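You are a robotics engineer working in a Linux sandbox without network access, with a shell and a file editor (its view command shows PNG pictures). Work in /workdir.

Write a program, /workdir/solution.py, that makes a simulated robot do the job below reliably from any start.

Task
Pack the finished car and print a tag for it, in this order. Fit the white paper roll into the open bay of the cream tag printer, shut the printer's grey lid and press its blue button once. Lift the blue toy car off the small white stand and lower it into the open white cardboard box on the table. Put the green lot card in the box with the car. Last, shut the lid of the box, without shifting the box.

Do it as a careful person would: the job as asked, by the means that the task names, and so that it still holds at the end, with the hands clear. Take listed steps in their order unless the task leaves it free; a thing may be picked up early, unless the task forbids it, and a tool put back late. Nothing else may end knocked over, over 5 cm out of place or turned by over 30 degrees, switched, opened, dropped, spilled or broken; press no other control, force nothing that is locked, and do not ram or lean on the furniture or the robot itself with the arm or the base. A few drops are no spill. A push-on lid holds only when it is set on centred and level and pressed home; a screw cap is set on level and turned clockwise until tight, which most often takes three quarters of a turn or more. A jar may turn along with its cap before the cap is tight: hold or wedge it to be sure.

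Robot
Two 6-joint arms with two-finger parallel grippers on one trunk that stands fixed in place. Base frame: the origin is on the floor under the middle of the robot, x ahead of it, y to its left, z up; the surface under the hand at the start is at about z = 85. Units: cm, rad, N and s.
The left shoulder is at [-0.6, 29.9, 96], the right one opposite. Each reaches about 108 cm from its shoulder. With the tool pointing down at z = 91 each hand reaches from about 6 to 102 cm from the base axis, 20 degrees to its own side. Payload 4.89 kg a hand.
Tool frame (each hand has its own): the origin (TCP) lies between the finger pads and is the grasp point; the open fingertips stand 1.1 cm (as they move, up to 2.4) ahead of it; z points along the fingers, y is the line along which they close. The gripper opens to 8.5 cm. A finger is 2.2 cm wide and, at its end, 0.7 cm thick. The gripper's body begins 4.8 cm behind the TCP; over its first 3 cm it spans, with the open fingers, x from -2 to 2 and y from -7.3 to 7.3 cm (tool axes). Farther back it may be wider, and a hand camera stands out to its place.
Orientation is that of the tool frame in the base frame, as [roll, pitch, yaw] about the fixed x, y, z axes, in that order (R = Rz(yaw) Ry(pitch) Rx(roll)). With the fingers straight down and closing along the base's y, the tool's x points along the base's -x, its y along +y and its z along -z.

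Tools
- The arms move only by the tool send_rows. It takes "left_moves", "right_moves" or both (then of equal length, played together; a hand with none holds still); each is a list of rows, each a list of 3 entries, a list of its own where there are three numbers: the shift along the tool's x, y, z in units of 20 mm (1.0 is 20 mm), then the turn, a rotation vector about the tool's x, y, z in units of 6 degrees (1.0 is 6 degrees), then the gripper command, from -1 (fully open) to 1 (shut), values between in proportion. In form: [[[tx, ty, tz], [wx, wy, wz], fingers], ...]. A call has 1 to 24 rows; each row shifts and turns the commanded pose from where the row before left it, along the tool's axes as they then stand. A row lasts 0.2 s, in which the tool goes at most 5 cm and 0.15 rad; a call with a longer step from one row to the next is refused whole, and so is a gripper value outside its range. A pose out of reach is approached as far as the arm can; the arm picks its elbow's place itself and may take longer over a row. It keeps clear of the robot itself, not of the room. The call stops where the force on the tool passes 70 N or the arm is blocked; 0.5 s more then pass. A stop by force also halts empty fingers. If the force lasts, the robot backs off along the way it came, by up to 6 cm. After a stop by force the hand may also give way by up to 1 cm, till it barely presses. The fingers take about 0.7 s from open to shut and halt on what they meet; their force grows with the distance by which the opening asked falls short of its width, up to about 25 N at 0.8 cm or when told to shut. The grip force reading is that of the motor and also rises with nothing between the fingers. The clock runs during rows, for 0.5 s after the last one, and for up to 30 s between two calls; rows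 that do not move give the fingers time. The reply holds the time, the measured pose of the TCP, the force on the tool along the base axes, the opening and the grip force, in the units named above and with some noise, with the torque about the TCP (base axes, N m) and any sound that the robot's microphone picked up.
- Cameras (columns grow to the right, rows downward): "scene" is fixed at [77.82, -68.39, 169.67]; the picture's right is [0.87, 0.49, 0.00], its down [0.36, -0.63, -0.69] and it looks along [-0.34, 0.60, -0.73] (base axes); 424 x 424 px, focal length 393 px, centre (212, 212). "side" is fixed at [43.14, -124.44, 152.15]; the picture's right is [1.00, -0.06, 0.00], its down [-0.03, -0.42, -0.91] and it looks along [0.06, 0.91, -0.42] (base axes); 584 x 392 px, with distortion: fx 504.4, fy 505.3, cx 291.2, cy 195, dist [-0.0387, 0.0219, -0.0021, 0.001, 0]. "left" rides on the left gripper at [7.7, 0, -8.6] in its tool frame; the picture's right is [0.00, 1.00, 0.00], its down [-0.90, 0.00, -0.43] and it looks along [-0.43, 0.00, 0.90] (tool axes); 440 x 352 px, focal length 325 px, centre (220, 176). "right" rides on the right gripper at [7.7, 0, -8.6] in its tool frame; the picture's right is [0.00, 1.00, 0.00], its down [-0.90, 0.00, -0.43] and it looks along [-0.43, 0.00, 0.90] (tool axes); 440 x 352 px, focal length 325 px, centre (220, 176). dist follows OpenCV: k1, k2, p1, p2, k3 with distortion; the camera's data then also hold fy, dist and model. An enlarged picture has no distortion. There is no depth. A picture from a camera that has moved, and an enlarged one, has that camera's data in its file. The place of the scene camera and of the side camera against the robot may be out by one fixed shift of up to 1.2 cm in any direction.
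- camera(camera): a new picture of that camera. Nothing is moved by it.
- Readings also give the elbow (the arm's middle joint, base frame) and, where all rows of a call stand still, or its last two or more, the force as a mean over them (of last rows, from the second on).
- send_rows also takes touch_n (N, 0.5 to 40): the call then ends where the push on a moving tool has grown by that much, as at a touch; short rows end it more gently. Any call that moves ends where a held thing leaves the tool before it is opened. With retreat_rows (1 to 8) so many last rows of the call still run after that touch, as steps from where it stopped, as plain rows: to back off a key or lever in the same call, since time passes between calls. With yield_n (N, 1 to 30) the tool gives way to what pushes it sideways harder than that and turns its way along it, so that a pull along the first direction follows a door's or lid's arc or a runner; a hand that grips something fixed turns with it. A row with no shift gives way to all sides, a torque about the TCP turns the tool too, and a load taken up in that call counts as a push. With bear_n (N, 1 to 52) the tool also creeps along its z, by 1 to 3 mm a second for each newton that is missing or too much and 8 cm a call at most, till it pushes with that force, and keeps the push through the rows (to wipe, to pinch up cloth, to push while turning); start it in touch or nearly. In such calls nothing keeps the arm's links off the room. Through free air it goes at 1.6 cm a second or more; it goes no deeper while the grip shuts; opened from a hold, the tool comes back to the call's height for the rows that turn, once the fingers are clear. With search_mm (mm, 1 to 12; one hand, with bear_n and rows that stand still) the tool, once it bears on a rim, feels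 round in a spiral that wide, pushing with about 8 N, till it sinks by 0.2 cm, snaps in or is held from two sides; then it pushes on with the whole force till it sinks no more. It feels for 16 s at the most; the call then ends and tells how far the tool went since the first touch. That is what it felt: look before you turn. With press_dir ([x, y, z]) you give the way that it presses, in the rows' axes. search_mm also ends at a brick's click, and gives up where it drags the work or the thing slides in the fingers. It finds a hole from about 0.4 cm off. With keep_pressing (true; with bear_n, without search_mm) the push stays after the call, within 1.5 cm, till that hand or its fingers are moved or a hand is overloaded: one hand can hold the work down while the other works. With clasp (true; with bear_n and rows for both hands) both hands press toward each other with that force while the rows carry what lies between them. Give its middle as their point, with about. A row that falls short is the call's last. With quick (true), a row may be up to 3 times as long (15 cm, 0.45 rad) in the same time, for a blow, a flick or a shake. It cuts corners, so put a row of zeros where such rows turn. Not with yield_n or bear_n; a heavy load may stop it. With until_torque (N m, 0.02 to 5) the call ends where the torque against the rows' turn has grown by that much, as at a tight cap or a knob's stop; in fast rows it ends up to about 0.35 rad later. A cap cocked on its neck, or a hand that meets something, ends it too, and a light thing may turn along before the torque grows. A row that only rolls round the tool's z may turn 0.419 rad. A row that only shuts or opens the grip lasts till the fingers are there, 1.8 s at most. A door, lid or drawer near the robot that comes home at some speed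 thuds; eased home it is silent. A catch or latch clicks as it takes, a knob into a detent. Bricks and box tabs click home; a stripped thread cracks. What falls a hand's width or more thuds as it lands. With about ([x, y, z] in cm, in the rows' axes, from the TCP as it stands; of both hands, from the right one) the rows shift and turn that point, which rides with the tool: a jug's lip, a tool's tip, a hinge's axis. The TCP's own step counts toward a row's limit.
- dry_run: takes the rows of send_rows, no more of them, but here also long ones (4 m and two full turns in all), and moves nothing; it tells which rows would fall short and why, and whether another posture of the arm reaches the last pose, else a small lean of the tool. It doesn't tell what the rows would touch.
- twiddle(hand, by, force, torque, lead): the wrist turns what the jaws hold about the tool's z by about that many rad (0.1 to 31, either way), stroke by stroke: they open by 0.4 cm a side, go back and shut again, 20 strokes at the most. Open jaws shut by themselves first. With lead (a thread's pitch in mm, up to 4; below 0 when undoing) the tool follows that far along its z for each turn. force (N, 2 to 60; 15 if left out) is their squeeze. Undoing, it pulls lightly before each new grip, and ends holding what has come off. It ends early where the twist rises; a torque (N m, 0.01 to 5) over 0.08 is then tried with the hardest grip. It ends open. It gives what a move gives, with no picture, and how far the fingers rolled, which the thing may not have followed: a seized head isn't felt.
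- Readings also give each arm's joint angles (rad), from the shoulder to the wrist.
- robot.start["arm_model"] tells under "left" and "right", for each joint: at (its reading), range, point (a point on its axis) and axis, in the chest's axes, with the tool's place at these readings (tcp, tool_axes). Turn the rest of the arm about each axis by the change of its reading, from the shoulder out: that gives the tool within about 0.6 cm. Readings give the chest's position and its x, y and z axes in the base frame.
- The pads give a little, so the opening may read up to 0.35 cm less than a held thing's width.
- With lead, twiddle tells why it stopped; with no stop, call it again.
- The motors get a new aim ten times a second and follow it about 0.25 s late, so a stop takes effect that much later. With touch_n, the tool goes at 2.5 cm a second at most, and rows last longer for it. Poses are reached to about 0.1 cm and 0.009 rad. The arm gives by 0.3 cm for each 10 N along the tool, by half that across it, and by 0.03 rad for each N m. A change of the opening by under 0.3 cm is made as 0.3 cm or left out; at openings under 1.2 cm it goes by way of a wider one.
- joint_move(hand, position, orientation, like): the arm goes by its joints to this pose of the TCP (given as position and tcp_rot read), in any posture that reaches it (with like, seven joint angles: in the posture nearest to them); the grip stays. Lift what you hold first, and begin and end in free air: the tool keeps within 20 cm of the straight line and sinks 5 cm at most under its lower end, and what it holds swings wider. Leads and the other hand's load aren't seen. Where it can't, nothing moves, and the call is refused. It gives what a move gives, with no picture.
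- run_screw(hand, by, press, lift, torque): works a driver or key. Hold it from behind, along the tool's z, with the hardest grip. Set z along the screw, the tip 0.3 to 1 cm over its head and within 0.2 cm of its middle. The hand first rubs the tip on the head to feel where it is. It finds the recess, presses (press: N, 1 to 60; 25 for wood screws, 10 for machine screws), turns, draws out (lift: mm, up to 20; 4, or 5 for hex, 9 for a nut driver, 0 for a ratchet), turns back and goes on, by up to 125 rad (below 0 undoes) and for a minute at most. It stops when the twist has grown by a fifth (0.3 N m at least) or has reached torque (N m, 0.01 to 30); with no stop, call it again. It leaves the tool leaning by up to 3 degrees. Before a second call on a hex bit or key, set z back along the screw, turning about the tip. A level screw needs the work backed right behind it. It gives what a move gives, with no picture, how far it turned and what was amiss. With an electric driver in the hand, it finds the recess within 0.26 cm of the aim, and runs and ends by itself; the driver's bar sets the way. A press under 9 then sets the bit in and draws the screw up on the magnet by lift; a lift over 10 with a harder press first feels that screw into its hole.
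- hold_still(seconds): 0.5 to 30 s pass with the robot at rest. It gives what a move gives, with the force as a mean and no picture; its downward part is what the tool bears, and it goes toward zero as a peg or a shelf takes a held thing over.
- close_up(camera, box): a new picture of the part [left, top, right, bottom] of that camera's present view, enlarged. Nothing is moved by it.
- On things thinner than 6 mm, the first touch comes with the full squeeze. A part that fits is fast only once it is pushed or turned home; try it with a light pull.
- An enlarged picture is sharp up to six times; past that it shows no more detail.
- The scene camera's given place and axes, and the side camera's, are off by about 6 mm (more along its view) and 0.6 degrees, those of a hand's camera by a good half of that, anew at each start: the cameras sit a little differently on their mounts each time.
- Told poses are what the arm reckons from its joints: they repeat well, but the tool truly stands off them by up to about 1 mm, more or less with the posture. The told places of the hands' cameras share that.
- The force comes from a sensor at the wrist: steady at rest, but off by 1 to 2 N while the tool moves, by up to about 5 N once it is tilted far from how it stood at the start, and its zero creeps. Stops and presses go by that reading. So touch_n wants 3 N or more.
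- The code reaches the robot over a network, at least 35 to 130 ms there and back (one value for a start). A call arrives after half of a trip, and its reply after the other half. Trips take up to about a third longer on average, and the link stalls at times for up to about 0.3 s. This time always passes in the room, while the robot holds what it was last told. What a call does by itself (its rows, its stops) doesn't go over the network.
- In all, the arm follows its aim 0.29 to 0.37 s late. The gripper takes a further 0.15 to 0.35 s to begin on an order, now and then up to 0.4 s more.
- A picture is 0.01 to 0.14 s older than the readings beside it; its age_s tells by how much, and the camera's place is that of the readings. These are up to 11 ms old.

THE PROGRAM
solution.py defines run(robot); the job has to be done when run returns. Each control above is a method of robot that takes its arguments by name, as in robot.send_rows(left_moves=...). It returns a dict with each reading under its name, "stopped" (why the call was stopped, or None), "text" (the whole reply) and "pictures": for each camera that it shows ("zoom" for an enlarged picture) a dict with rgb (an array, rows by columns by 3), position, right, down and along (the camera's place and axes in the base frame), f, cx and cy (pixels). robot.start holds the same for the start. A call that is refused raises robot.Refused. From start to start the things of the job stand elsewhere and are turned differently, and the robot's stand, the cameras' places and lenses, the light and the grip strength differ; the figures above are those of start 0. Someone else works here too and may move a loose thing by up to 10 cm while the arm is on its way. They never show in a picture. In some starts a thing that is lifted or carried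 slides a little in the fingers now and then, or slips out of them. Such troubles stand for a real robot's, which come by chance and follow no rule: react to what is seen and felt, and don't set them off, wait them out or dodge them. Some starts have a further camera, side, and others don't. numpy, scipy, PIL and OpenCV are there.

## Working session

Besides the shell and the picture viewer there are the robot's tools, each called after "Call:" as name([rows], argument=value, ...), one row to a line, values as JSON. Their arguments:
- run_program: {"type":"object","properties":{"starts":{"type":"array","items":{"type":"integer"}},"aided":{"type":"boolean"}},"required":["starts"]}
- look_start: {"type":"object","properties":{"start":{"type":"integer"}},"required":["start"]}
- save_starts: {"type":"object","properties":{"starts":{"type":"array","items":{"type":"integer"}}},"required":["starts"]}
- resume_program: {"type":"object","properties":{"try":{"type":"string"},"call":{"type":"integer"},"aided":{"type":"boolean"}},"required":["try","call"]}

Start 0 reads:
t: 0.0
left_position: [37.54, 9.66, 127.7]
left_tcp_rot: [-3.142, 0.002, 3.141]
left_contact_force: [0.0, 0.0, 0.0]
left_torque: [0.0, 0.0, 0.0]
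left_gripper_width: 8.51
left_grip_force: 0.1
left_joint angles: [0.497, -0.086, 0.0, 1.304, 1.218, 1.571, 0.497]
left_elbow: [2.47, 43.1, 138.29]
right_position: [47.27, -30.18, 123.85]
right_tcp_rot: [-3.141, 0.0, 3.141]
right_contact_force: [0.0, 0.0, 0.0]
right_torque: [0.0, 0.0, 0.0]
right_gripper_width: 8.51
right_grip_force: 0.0
right_joint angles: [-0.038, -0.168, 0.0, 1.477, 1.309, 1.571, -0.038]
right_elbow: [-1.1, -41.01, 137.9]
chest position: [-0.02, -0.01, 96.01]
chest axes: [[1.0, 0.0, 0.0], [0.0, 1.0, 0.0], [0.0, 0.0, 1.0]]
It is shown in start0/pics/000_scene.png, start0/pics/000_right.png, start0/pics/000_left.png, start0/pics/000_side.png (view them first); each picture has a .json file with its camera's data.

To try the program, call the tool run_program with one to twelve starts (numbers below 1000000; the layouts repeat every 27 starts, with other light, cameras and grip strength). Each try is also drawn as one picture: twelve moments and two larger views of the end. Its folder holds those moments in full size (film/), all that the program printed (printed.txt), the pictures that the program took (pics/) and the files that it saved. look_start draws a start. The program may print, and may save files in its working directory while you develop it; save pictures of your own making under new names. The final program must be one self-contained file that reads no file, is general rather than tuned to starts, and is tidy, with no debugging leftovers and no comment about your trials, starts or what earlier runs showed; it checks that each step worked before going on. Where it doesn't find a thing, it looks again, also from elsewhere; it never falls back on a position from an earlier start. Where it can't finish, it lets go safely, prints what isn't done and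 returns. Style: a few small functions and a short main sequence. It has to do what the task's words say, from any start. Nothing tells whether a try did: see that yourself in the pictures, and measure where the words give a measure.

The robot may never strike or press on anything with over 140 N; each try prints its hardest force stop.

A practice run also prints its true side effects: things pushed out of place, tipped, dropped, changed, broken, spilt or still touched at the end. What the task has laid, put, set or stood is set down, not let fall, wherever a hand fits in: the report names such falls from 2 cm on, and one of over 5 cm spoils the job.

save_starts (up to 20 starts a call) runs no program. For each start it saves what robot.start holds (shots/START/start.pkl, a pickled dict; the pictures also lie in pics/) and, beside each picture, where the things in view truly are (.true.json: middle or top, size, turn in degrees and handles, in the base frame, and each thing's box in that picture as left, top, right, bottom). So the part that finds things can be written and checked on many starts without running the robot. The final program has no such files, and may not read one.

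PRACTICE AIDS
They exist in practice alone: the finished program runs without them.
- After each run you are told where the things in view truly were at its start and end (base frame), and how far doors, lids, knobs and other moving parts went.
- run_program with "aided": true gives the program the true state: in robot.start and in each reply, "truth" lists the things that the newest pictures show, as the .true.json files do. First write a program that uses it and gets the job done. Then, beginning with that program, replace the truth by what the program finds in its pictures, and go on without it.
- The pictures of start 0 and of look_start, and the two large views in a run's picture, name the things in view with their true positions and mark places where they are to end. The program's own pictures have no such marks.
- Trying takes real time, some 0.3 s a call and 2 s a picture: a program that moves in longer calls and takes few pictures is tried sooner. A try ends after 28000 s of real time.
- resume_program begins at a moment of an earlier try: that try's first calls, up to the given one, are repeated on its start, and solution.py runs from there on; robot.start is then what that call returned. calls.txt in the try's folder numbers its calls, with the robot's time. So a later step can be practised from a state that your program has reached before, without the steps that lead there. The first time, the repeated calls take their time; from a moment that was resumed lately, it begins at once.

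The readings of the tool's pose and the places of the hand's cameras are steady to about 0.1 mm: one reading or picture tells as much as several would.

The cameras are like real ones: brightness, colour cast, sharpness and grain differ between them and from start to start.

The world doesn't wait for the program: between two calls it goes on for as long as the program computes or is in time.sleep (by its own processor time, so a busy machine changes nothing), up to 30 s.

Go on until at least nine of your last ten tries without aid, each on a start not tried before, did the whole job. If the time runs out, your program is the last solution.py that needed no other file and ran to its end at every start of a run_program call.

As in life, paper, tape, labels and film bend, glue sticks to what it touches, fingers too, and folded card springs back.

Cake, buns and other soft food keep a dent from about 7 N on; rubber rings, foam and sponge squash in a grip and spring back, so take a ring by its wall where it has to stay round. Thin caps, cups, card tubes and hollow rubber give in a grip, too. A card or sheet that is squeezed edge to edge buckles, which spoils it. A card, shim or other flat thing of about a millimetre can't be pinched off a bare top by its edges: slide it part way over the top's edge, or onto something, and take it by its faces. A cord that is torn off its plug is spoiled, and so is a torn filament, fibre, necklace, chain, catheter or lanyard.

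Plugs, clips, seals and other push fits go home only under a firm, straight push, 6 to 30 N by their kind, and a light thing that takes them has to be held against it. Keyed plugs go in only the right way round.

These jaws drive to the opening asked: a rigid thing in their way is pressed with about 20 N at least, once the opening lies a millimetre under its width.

```bash
cd /workdir; ls -laR . | head -60; for f in start0/pics/*.json; do echo $f; cat $f; echo; done; nproc; free -g; python3 --version; pip list 2>/dev/null
```

```text
.:
total 16
drwxr-xr-x  4 agent agent 4096 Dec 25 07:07 .
drwxr-xr-x 22 root  root  4096 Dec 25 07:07 ..
drwxr-xr-x  2 agent agent 4096 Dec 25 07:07 pics
drwxr-xr-x  3 agent agent 4096 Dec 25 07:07 start0

./pics:
total 8
drwxr-xr-x 2 agent agent 4096 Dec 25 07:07 .
drwxr-xr-x 4 agent agent 4096 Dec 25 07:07 ..

./start0:
total 12
drwxr-xr-x 3 agent agent 4096 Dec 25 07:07 .
drwxr-xr-x 4 agent agent 4096 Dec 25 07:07 ..
drwxr-xr-x 2 agent agent 4096 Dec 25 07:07 pics

./start0/pics:
total 1052
drwxr-xr-x 2 agent agent   4096 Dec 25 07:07 .
drwxr-xr-x 3 agent agent   4096 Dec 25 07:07 ..
-rw-r--r-- 1 agent agent    192 Jan  1  1970 000_left.json
-rw-r--r-- 1 agent agent 207048 Jan  1  1970 000_left.png
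-rw-r--r-- 1 agent agent    190 Jan  1  1970 000_right.json
-rw-r--r-- 1 agent agent 229921 Jan  1  1970 000_right.png
-rw-r--r-- 1 agent agent    192 Jan  1  1970 000_scene.json
-rw-r--r-- 1 agent agent 292914 Jan  1  1970 000_scene.png
-rw-r--r-- 1 agent agent    275 Jan  1  1970 000_side.json
-rw-r--r-- 1 agent agent 314160 Jan  1  1970 000_side.png
start0/pics/000_left.json
{"position": [29.89, 9.58, 136.29], "right": [-0.0007, 1.0, -0.0005], "down": [0.9023, 0.0007, 0.431], "along": [0.431, -0.0001, -0.9023], "f": 324.8, "cx": 220.0, "cy": 176.0, "age_s": 0.041}
start0/pics/000_right.json
{"position": [39.55, -30.18, 132.45], "right": [-0.0014, 1.0, 0.0001], "down": [0.9029, 0.0012, 0.43], "along": [0.43, 0.0007, -0.9029], "f": 324.8, "cx": 220.0, "cy": 176.0, "age_s": 0.039}
start0/pics/000_scene.json
{"position": [77.82, -68.39, 169.67], "right": [0.8711, 0.491, 0.0], "down": [0.3565, -0.6325, -0.6876], "along": [-0.3377, 0.599, -0.726], "f": 392.6, "cx": 212.0, "cy": 212.0, "age_s": 0.02}
start0/pics/000_side.json
{"position": [43.14, -124.44, 152.15], "right": [0.9981, -0.0624, 0.0], "down": [-0.0262, -0.4187, -0.9078], "along": [0.0567, 0.906, -0.4195], "f": 504.4, "cx": 291.2, "cy": 195.0, "fy": 505.3, "dist": [-0.0387, 0.0219, -0.0021, 0.001, 0], "model": "radial", "age_s": 0.037}
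2
               total        used        free      shared  buff/cache   available
Mem:               3           0           3           0           0           3
Swap:              0           0           0
Python 3.13.15
```

View /workdir/start0/pics/000_scene.png

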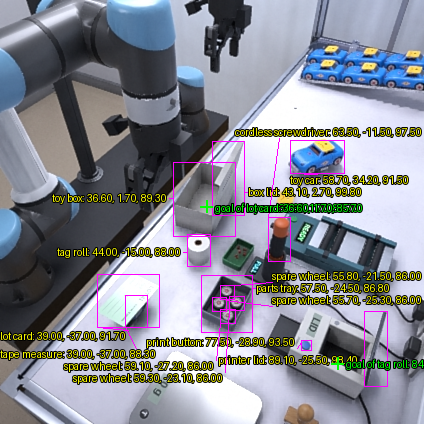

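View /workdir/start0/pics/000_right.png

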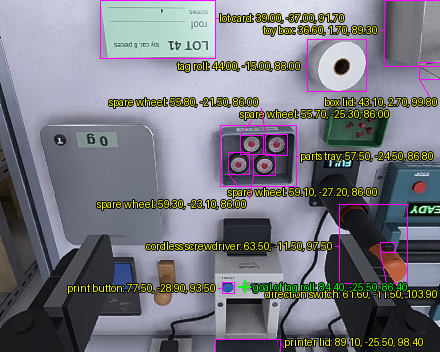

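View /workdir/start0/pics/000_left.png

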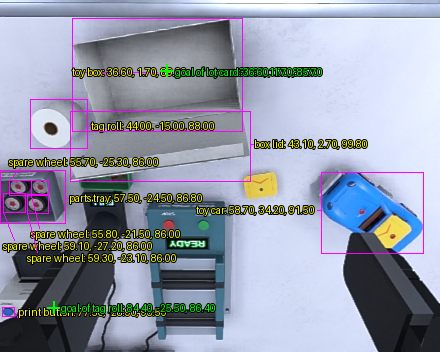

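View /workdir/start0/pics/000_side.png

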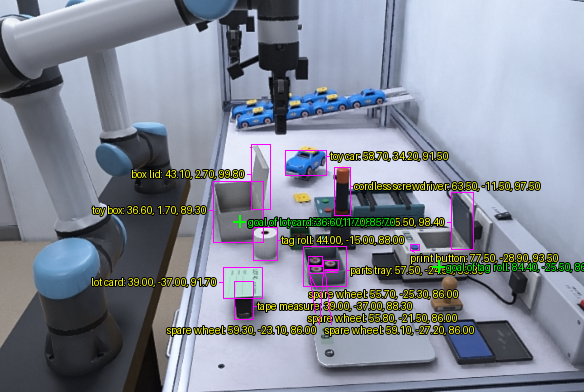

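Call:
save_starts(starts=[0,1,2,3,4,5,6,7,8,9,10,11,12,13,14,15,16,17,18,19])

```text
shots/0: start.pkl, pics/000_scene.true.json, pics/000_right.true.json, pics/000_left.true.json, pics/000_side.true.json
shots/1: start.pkl, pics/000_scene.true.json, pics/000_right.true.json, pics/000_left.true.json, pics/000_side.true.json
shots/2: start.pkl, pics/000_scene.true.json, pics/000_right.true.json, pics/000_left.true.json, pics/000_side.true.json
shots/3: start.pkl, pics/000_scene.true.json, pics/000_right.true.json, pics/000_left.true.json, pics/000_side.true.json
shots/4: start.pkl, pics/000_scene.true.json, pics/000_right.true.json, pics/000_left.true.json, pics/000_side.true.json
shots/5: start.pkl, pics/000_scene.true.json, pics/000_right.true.json, pics/000_left.true.json, pics/000_side.true.json
shots/6: start.pkl, pics/000_scene.true.json, pics/000_right.true.json, pics/000_left.true.json, pics/000_side.true.json
shots/7: start.pkl, pics/000_scene.true.json, pics/000_right.true.json, pics/000_left.true.json, pics/000_side.true.json
shots/8: start.pkl, pics/000_scene.true.json, pics/000_right.true.json, pics/000_left.true.json, pics/000_side.true.json
shots/9: start.pkl, pics/000_scene.true.json, pics/000_right.true.json, pics/000_left.true.json, pics/000_side.true.json
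shots/10: start.pkl, pics/000_scene.true.json, pics/000_right.true.json, pics/000_left.true.json, pics/000_side.true.json
shots/11: start.pkl, pics/000_scene.true.json, pics/000_right.true.json, pics/000_left.true.json, pics/000_side.true.json
shots/12: start.pkl, pics/000_scene.true.json, pics/000_right.true.json, pics/000_left.true.json, pics/000_side.true.json
shots/13: start.pkl, pics/000_scene.true.json, pics/000_right.true.json, pics/000_left.true.json, pics/000_side.true.json
shots/14: start.pkl, pics/000_scene.true.json, pics/000_right.true.json, pics/000_left.true.json, pics/000_side.true.json
shots/15: start.pkl, pics/000_scene.true.json, pics/000_right.true.json, pics/000_left.true.json, pics/000_side.true.json
shots/16: start.pkl, pics/000_scene.true.json, pics/000_right.true.json, pics/000_left.true.json, pics/000_side.true.json
shots/17: start.pkl, pics/000_scene.true.json, pics/000_right.true.json, pics/000_left.true.json, pics/000_side.true.json
shots/18: start.pkl, pics/000_scene.true.json, pics/000_right.true.json, pics/000_left.true.json, pics/000_side.true.json
shots/19: start.pkl, pics/000_scene.true.json, pics/000_right.true.json, pics/000_left.true.json, pics/000_side.true.json
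```

Call:
save_starts(starts=[20,21,22,23,24,25,26,27,28,29,30,31,32,33,34,35,36,37,38,39])

```text
shots/20: start.pkl, pics/000_scene.true.json, pics/000_right.true.json, pics/000_left.true.json, pics/000_side.true.json
shots/21: start.pkl, pics/000_scene.true.json, pics/000_right.true.json, pics/000_left.true.json, pics/000_side.true.json
shots/22: start.pkl, pics/000_scene.true.json, pics/000_right.true.json, pics/000_left.true.json, pics/000_side.true.json
shots/23: start.pkl, pics/000_scene.true.json, pics/000_right.true.json, pics/000_left.true.json, pics/000_side.true.json
shots/24: start.pkl, pics/000_scene.true.json, pics/000_right.true.json, pics/000_left.true.json, pics/000_side.true.json
shots/25: start.pkl, pics/000_scene.true.json, pics/000_right.true.json, pics/000_left.true.json, pics/000_side.true.json
shots/26: start.pkl, pics/000_scene.true.json, pics/000_right.true.json, pics/000_left.true.json, pics/000_side.true.json
shots/27: start.pkl, pics/000_scene.true.json, pics/000_right.true.json, pics/000_left.true.json, pics/000_side.true.json
shots/28: start.pkl, pics/000_scene.true.json, pics/000_right.true.json, pics/000_left.true.json, pics/000_side.true.json
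shots/29: start.pkl, pics/000_scene.true.json, pics/000_right.true.json, pics/000_left.true.json, pics/000_side.true.json
shots/30: start.pkl, pics/000_scene.true.json, pics/000_right.true.json, pics/000_left.true.json, pics/000_side.true.json
shots/31: start.pkl, pics/000_scene.true.json, pics/000_right.true.json, pics/000_left.true.json, pics/000_side.true.json
shots/32: start.pkl, pics/000_scene.true.json, pics/000_right.true.json, pics/000_left.true.json, pics/000_side.true.json
shots/33: start.pkl, pics/000_scene.true.json, pics/000_right.true.json, pics/000_left.true.json, pics/000_side.true.json
shots/34: start.pkl, pics/000_scene.true.json, pics/000_right.true.json, pics/000_left.true.json, pics/000_side.true.json
shots/35: start.pkl, pics/000_scene.true.json, pics/000_right.true.json, pics/000_left.true.json, pics/000_side.true.json
shots/36: start.pkl, pics/000_scene.true.json, pics/000_right.true.json, pics/000_left.true.json, pics/000_side.true.json
shots/37: start.pkl, pics/000_scene.true.json, pics/000_right.true.json, pics/000_left.true.json, pics/000_side.true.json
shots/38: start.pkl, pics/000_scene.true.json, pics/000_right.true.json, pics/000_left.true.json, pics/000_side.true.json
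shots/39: start.pkl, pics/000_scene.true.json, pics/000_right.true.json, pics/000_left.true.json, pics/000_side.true.json
```

```bash
cd /workdir; ls shots/0 shots/0/pics; for c in scene left right; do cat shots/0/pics/000_$c.true.json; echo; echo; done; python3 -c "
import pickle
s=pickle.load(open('shots/0/start.pkl','rb'))
for k,v in s.items():
    if k=='pictures':
        for c,p in v.items(): print(c,{a:(b if a!='rgb' else b.shape) for a,b in p.items()})
    else: print(k,v)
"; python3 -c "import numpy,scipy,cv2,PIL;print(numpy.__version__,scipy.__version__,cv2.__version__,PIL.__version__)"; python3 -c "import matplotlib"
```

```text
shots/0:
pics
start.pkl

shots/0/pics:
000_left.json
000_left.png
000_left.true.json
000_right.json
000_right.png
000_right.true.json
000_scene.json
000_scene.png
000_scene.true.json
000_side.json
000_side.png
000_side.true.json
{"time_s": 0.0, "things": [{"name": "tag roll", "centre": [44.0, -15.0, 88.0], "size": [5.8, 5.8, 6.0], "yaw": -42.0, "tilt": 0, "foot_top_z": [85.0, 91.0], "box": [187, 234, 210, 266]}, {"name": "printer roll bay", "top": [84.4, -25.5, 86.4], "size": [7.2, 8.6], "yaw": -90.0}, {"name": "printer lid", "centre": [89.1, -25.5, 98.4], "handles": [[88.4, -25.5, 103.5]], "moves": "turns", "axis": [0.0, 1.0, 0.0], "pivot": [89.8, -25.5, 93.8], "now": 80.0, "shut_open": [0.0, 105.0], "box": [364, 311, 387, 386]}, {"name": "print button", "centre": [77.5, -28.9, 93.5], "handles": [[77.5, -28.9, 93.9]], "moves": "slides", "axis": [0.0, 0.0, -1.0], "now": -0.0, "shut_open": [0.0, 0.3], "box": [301, 340, 311, 350]}, {"name": "toy car", "centre": [58.7, 34.2, 91.5], "size": [8.4, 16.4, 5.4], "yaw": -35.0, "tilt": 0, "foot_top_z": [88.7, 94.2], "box": [290, 140, 344, 173]}, {"name": "toy box", "centre": [36.6, 1.7, 89.3],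 "size": [19.5, 11.2, 8.6], "yaw": -81.0, "tilt": 0, "foot_top_z": [85.0, 93.6], "box": [173, 162, 235, 236]}, {"name": "lot card", "centre": [39.0, -37.0, 91.7], "size": [12.7, 7.6, 0.0], "yaw": -90.0, "tilt": 7, "foot_top_z": [90.8, 92.6], "box": [97, 274, 159, 327]}, {"name": "box lid", "centre": [43.1, 2.7, 99.8], "handles": [[44.1, 2.8, 104.6]], "moves": "turns", "axis": [-0.15, 0.99, 0.0], "pivot": [42.1, 2.5, 93.7], "now": 100.0, "shut_open": [0.0, 150.0], "box": [212, 141, 244, 215]}, {"name": "direction switch", "centre": [61.6, -11.5, 103.9], "handles": [[61.2, -11.5, 103.9]], "moves": "slides", "axis": [0.0, 0.0, 1.0], "now": -0.5, "shut_open": [-0.5, 0.5]}, {"name": "cordless screwdriver", "centre": [63.5, -11.5, 97.5], "size": [3.4, 3.4, 17.7], "yaw": -90.0, "tilt": 0, "foot_top_z": [88.6, 106.3], "box": [268, 217, 290, 261]}, {"name": "tape measure", "centre": [39.0, -37.0, 88.3], "size": [7.2, 3.2, 6.7], "yaw": -90.0, "tilt": 1, "foot_top_z": [85.0, 91.7], "box": [125, 295, 147, 327]}, {"name": "spare wheel", "centre": [55.7, -25.3, 86.0], "size": [3.4, 3.4, 1.2], "yaw": -47.0, "tilt": 0, "foot_top_z": [85.4, 86.6], "box": [212, 297, 226, 311]}, {"name": "parts tray", "centre": [57.5, -24.5, 86.8], "size": [11.0, 8.5, 3.6], "yaw": -88.0, "tilt": 0, "foot_top_z": [85.0, 88.6], "box": [201, 275, 252, 332]}, {"name": "spare wheel", "centre": [55.8, -21.5, 86.0], "size": [3.4, 3.4, 1.2], "yaw": -82.0, "tilt": 0, "foot_top_z": [85.4, 86.6], "box": [220, 285, 234, 299]}, {"name": "spare wheel", "centre": [59.1, -27.2, 86.0], "size": [3.4, 3.4, 1.2], "yaw": -71.0, "tilt": 0, "foot_top_z": [85.4, 86.6], "box": [220, 309, 235, 323]}, {"name": "spare wheel", "centre": [59.3, -23.1, 86.0], "size": [3.4, 3.4, 1.2], "yaw": -58.0, "tilt": 0, "foot_top_z": [85.4, 86.6],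 "box": [229, 296, 244, 310]}]}

{"time_s": 0.0, "things": [{"name": "tag roll", "centre": [44.0, -15.0, 88.0], "size": [5.8, 5.8, 6.0], "yaw": -42.0, "tilt": 0, "foot_top_z": [85.0, 91.0], "box": [30, 99, 87, 148]}, {"name": "printer roll bay", "top": [84.4, -25.5, 86.4], "size": [7.2, 8.6], "yaw": -90.0}, {"name": "printer lid", "centre": [89.1, -25.5, 98.4], "handles": [[88.4, -25.5, 103.5]], "moves": "turns", "axis": [0.0, 1.0, 0.0], "pivot": [89.8, -25.5, 93.8], "now": 80.0, "shut_open": [0.0, 105.0]}, {"name": "print button", "centre": [77.5, -28.9, 93.5], "handles": [[77.5, -28.9, 93.9]], "moves": "slides", "axis": [0.0, 0.0, -1.0], "now": -0.0, "shut_open": [0.0, 0.3], "box": [2, 307, 14, 316]}, {"name": "toy car", "centre": [58.7, 34.2, 91.5], "size": [8.4, 16.4, 5.4], "yaw": -35.0, "tilt": 0, "foot_top_z": [88.7, 94.2], "box": [321, 172, 423, 253]}, {"name": "toy box", "centre": [36.6, 1.7, 89.3], "size": [19.5, 11.2, 8.6], "yaw": -81.0, "tilt": 0, "foot_top_z": [85.0, 93.6], "box": [72, 18, 242, 131]}, {"name": "lot card", "centre": [39.0, -37.0, 91.7], "size": [12.7, 7.6, 0.0], "yaw": -90.0, "tilt": 7, "foot_top_z": [90.8, 92.6]}, {"name": "box lid", "centre": [43.1, 2.7, 99.8], "handles": [[44.1, 2.8, 104.6]], "moves": "turns", "axis": [-0.15, 0.99, 0.0], "pivot": [42.1, 2.5, 93.7], "now": 100.0, "shut_open": [0.0, 150.0], "box": [70, 111, 250, 181]}, {"name": "direction switch", "centre": [61.6, -11.5, 103.9], "handles": [[61.2, -11.5, 103.9]], "moves": "slides", "axis": [0.0, 0.0, 1.0], "now": -0.5, "shut_open": [-0.5, 0.5]}, {"name": "cordless screwdriver", "centre": [63.5, -11.5, 97.5], "size": [3.4, 3.4, 17.7], "yaw": -90.0, "tilt": 0, "foot_top_z": [88.6, 106.3]}, {"name": "tape measure", "centre": [39.0, -37.0, 88.3], "size": [7.2, 3.2, 6.7], "yaw": -90.0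, "tilt": 1, "foot_top_z": [85.0, 91.7]}, {"name": "spare wheel", "centre": [55.7, -25.3, 86.0], "size": [3.4, 3.4, 1.2], "yaw": -47.0, "tilt": 0, "foot_top_z": [85.4, 86.6], "box": [9, 180, 31, 195]}, {"name": "parts tray", "centre": [57.5, -24.5, 86.8], "size": [11.0, 8.5, 3.6], "yaw": -88.0, "tilt": 0, "foot_top_z": [85.0, 88.6], "box": [0, 170, 65, 223]}, {"name": "spare wheel", "centre": [55.8, -21.5, 86.0], "size": [3.4, 3.4, 1.2], "yaw": -82.0, "tilt": 0, "foot_top_z": [85.4, 86.6], "box": [31, 180, 48, 195]}, {"name": "spare wheel", "centre": [59.1, -27.2, 86.0], "size": [3.4, 3.4, 1.2], "yaw": -71.0, "tilt": 0, "foot_top_z": [85.4, 86.6], "box": [3, 193, 25, 212]}, {"name": "spare wheel", "centre": [59.3, -23.1, 86.0], "size": [3.4, 3.4, 1.2], "yaw": -58.0, "tilt": 0, "foot_top_z": [85.4, 86.6], "box": [27, 194, 48, 213]}]}

{"time_s": 0.0, "things": [{"name": "tag roll", "centre": [44.0, -15.0, 88.0], "size": [5.8, 5.8, 6.0], "yaw": -42.0, "tilt": 0, "foot_top_z": [85.0, 91.0], "box": [307, 39, 366, 91]}, {"name": "printer roll bay", "top": [84.4, -25.5, 86.4], "size": [7.2, 8.6], "yaw": -90.0}, {"name": "printer lid", "centre": [89.1, -25.5, 98.4], "handles": [[88.4, -25.5, 103.5]], "moves": "turns", "axis": [0.0, 1.0, 0.0], "pivot": [89.8, -25.5, 93.8], "now": 80.0, "shut_open": [0.0, 105.0], "box": [215, 339, 280, 352]}, {"name": "print button", "centre": [77.5, -28.9, 93.5], "handles": [[77.5, -28.9, 93.9]], "moves": "slides", "axis": [0.0, 0.0, -1.0], "now": -0.0, "shut_open": [0.0, 0.3], "box": [222, 282, 234, 293]}, {"name": "toy car", "centre": [58.7, 34.2, 91.5], "size": [8.4, 16.4, 5.4], "yaw": -35.0, "tilt": 0, "foot_top_z": [88.7, 94.2]}, {"name": "toy box", "centre": [36.6, 1.7, 89.3], "size": [19.5, 11.2, 8.6], "yaw": -81.0, "tilt": 0, "foot_top_z":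 [85.0, 93.6], "box": [384, 0, 440, 66]}, {"name": "lot card", "centre": [39.0, -37.0, 91.7], "size": [12.7, 7.6, 0.0], "yaw": -90.0, "tilt": 7, "foot_top_z": [90.8, 92.6], "box": [100, 0, 215, 58]}, {"name": "box lid", "centre": [43.1, 2.7, 99.8], "handles": [[44.1, 2.8, 104.6]], "moves": "turns", "axis": [-0.15, 0.99, 0.0], "pivot": [42.1, 2.5, 93.7], "now": 100.0, "shut_open": [0.0, 150.0], "box": [419, 62, 440, 79]}, {"name": "direction switch", "centre": [61.6, -11.5, 103.9], "handles": [[61.2, -11.5, 103.9]], "moves": "slides", "axis": [0.0, 0.0, 1.0], "now": -0.5, "shut_open": [-0.5, 0.5], "box": [380, 242, 395, 252]}, {"name": "cordless screwdriver", "centre": [63.5, -11.5, 97.5], "size": [3.4, 3.4, 17.7], "yaw": -90.0, "tilt": 0, "foot_top_z": [88.6, 106.3], "box": [339, 204, 407, 283]}, {"name": "tape measure", "centre": [39.0, -37.0, 88.3], "size": [7.2, 3.2, 6.7], "yaw": -90.0, "tilt": 1, "foot_top_z": [85.0, 91.7]}, {"name": "spare wheel", "centre": [55.7, -25.3, 86.0], "size": [3.4, 3.4, 1.2], "yaw": -47.0, "tilt": 0, "foot_top_z": [85.4, 86.6], "box": [240, 135, 263, 154]}, {"name": "parts tray", "centre": [57.5, -24.5, 86.8], "size": [11.0, 8.5, 3.6], "yaw": -88.0, "tilt": 0, "foot_top_z": [85.0, 88.6], "box": [220, 125, 296, 186]}, {"name": "spare wheel", "centre": [55.8, -21.5, 86.0], "size": [3.4, 3.4, 1.2], "yaw": -82.0, "tilt": 0, "foot_top_z": [85.4, 86.6], "box": [265, 134, 287, 155]}, {"name": "spare wheel", "centre": [59.1, -27.2, 86.0], "size": [3.4, 3.4, 1.2], "yaw": -71.0, "tilt": 0, "foot_top_z": [85.4, 86.6], "box": [228, 152, 249, 174]}, {"name": "spare wheel", "centre": [59.3, -23.1, 86.0], "size": [3.4, 3.4, 1.2], "yaw": -58.0, "tilt": 0, "foot_top_z": [85.4, 86.6], "box": [253, 154, 275, 175]}]}

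stopped None
text t: 0.0
left_position: [37.54, 9.66, 127.7]
left_tcp_rot: [-3.142, 0.002, 3.141]
left_contact_force: [0.0, 0.0, 0.0]
left_torque: [0.0, 0.0, 0.0]
left_gripper_width: 8.51
left_grip_force: 0.1
left_joint angles: [0.497, -0.086, 0.0, 1.304, 1.218, 1.571, 0.497]
left_elbow: [2.47, 43.1, 138.29]
right_position: [47.27, -30.18, 123.85]
right_tcp_rot: [-3.141, 0.0, 3.141]
right_contact_force: [0.0, 0.0, 0.0]
right_torque: [0.0, 0.0, 0.0]
right_gripper_width: 8.51
right_grip_force: 0.0
right_joint angles: [-0.038, -0.168, 0.0, 1.477, 1.309, 1.571, -0.038]
right_elbow: [-1.1, -41.01, 137.9]
chest position: [-0.02, -0.01, 96.01]
chest axes: [[1.0, 0.0, 0.0], [0.0, 1.0, 0.0], [0.0, 0.0, 1.0]]
t 0.0
left_position [37.54, 9.66, 127.7]
left_tcp_rot [-3.142, 0.002, 3.141]
left_contact_force [0.0, 0.0, 0.0]
left_torque [0.0, 0.0, 0.0]
left_gripper_width 8.51
left_grip_force 0.1
left_joint angles [0.497, -0.086, 0.0, 1.304, 1.218, 1.571, 0.497]
left_elbow [2.47, 43.1, 138.29]
right_position [47.27, -30.18, 123.85]
right_tcp_rot [-3.141, 0.0, 3.141]
right_contact_force [0.0, 0.0, 0.0]
right_torque [0.0, 0.0, 0.0]
right_gripper_width 8.51
right_grip_force 0.0
right_joint angles [-0.038, -0.168, 0.0, 1.477, 1.309, 1.571, -0.038]
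right_elbow [-1.1, -41.01, 137.9]
chest position [-0.02, -0.01, 96.01]
chest axes [[1.0, 0.0, 0.0], [0.0, 1.0, 0.0], [0.0, 0.0, 1.0]]
scene {'position': array([ 77.82, -68.39, 169.67]), 'right': array([0.8711, 0.491 , 0.    ]), 'down': array([ 0.3565, -0.6325, -0.6876]), 'along': array([-0.3377,  0.599 , -0.726 ]), 'f': 392.6, 'cx': 212.0, 'cy': 212.0, 'age_s': 0.02, 'rgb': (424, 424, 3)}
right {'position': array([ 39.55, -30.18, 132.45]), 'right': array([-1.4e-03,  1.0e+00,  1.0e-04]), 'down': array([0.9029, 0.0012, 0.43  ]), 'along': array([ 4.300e-01,  7.000e-04, -9.029e-01]), 'f': 324.8, 'cx': 220.0, 'cy': 176.0, 'age_s': 0.039, 'rgb': (352, 440, 3)}
left {'position': array([ 29.89,   9.58, 136.29]), 'right': array([-7.e-04,  1.e+00, -5.e-04]), 'down': array([9.023e-01, 7.000e-04, 4.310e-01]), 'along': array([ 4.310e-01, -1.000e-04, -9.023e-01]), 'f': 324.8, 'cx': 220.0, 'cy': 176.0, 'age_s': 0.041, 'rgb': (352, 440, 3)}
side {'position': array([  43.14, -124.44,  152.15]), 'right': array([ 0.9981, -0.0624,  0.    ]), 'down': array([-0.0262, -0.4187, -0.9078]), 'along': array([ 0.0567,  0.906 , -0.4195]), 'f': 504.4, 'cx': 291.2, 'cy': 195.0, 'fy': 505.3, 'dist': array([-0.0387,  0.0219, -0.0021,  0.001 ,  0.    ]), 'model': 'radial', 'age_s': 0.037, 'rgb': (392, 584, 3)}
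arm_model {'left': {'at': [0.49707, -0.0857, 0.0, 1.30341, 1.21859, 1.57149, 0.49672], 'range': [[-2.96706, 2.96706], [-1.65806, 1.95477], [0.0, 0.0], [0.03491, 2.86234], [-1.15192, 4.76475], [-2.96706, 2.96706], [-3.05433, 3.05433]], 'point': [[6.0, 42.0, 0.0], [-0.58, 29.87, 0.0], [-0.58, 29.87, 0.0], [2.47, 43.12, 42.34], [34.8, 25.58, 55.9], [28.74, 14.42, 55.9], [37.54, 9.65, 45.92]], 'axis': [[0.0, 0.0, -1.0], [0.4768, 0.879, 0.0], [0.0, 0.0, 0.0], [0.4768, 0.879, 0.0], [-0.4768, -0.879, 0.0], [0.879, -0.4768, 0.0011], [-0.0013, -0.0001, 1.0]], 'slides': [False, False, False, False, False, False, False], 'tcp': [37.56, 9.65, 31.71], 'tool_axes': [[-1.0, 0.0003, -0.0013], [0.0003, 1.0, 0.0001], [0.0013, 0.0001, -1.0]]}, 'right': {'at': [-0.03875, -0.16773, 0.0, 1.47655, 1.30865, 1.57045, -0.0391], 'range': [[-2.96706, 2.96706], [-1.65806, 1.95477], [0.0, 0.0], [0.03491, 2.86234], [-1.15192, 4.76475], [-2.96706, 2.96706], [-3.05433, 3.05433]], 'point': [[6.0, -42.0, 0.0], [6.54, -28.21, 0.0], [6.54, -28.21, 0.0], [-1.06, -41.03, 41.9], [36.77, -42.49, 52.06], [37.27, -29.8, 52.06], [47.26, -30.19, 42.05]], 'axis': [[0.0, 0.0, 1.0], [0.0388, 0.9992, 0.0], [0.0, 0.0, 0.0], [0.0388, 0.9992, 0.0], [-0.0388, -0.9992, 0.0], [-0.9992, 0.0388, 0.0003], [-0.0003, 0.0004, -1.0]], 'slides': [False, False, False, False, False, False, False], 'tcp': [47.25, -30.18, 27.85], 'tool_axes': [[-1.0, -0.0003, 0.0003], [-0.0003, 1.0, 0.0004], [-0.0003, 0.0004, -1.0]]}}
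2.3.5 1.16.1 4.12.0 12.3.0Traceback (most recent call last):
  File "<string>", line 1, in <module>
    import matplotlib
ModuleNotFoundError: No module named 'matplotlib'
```

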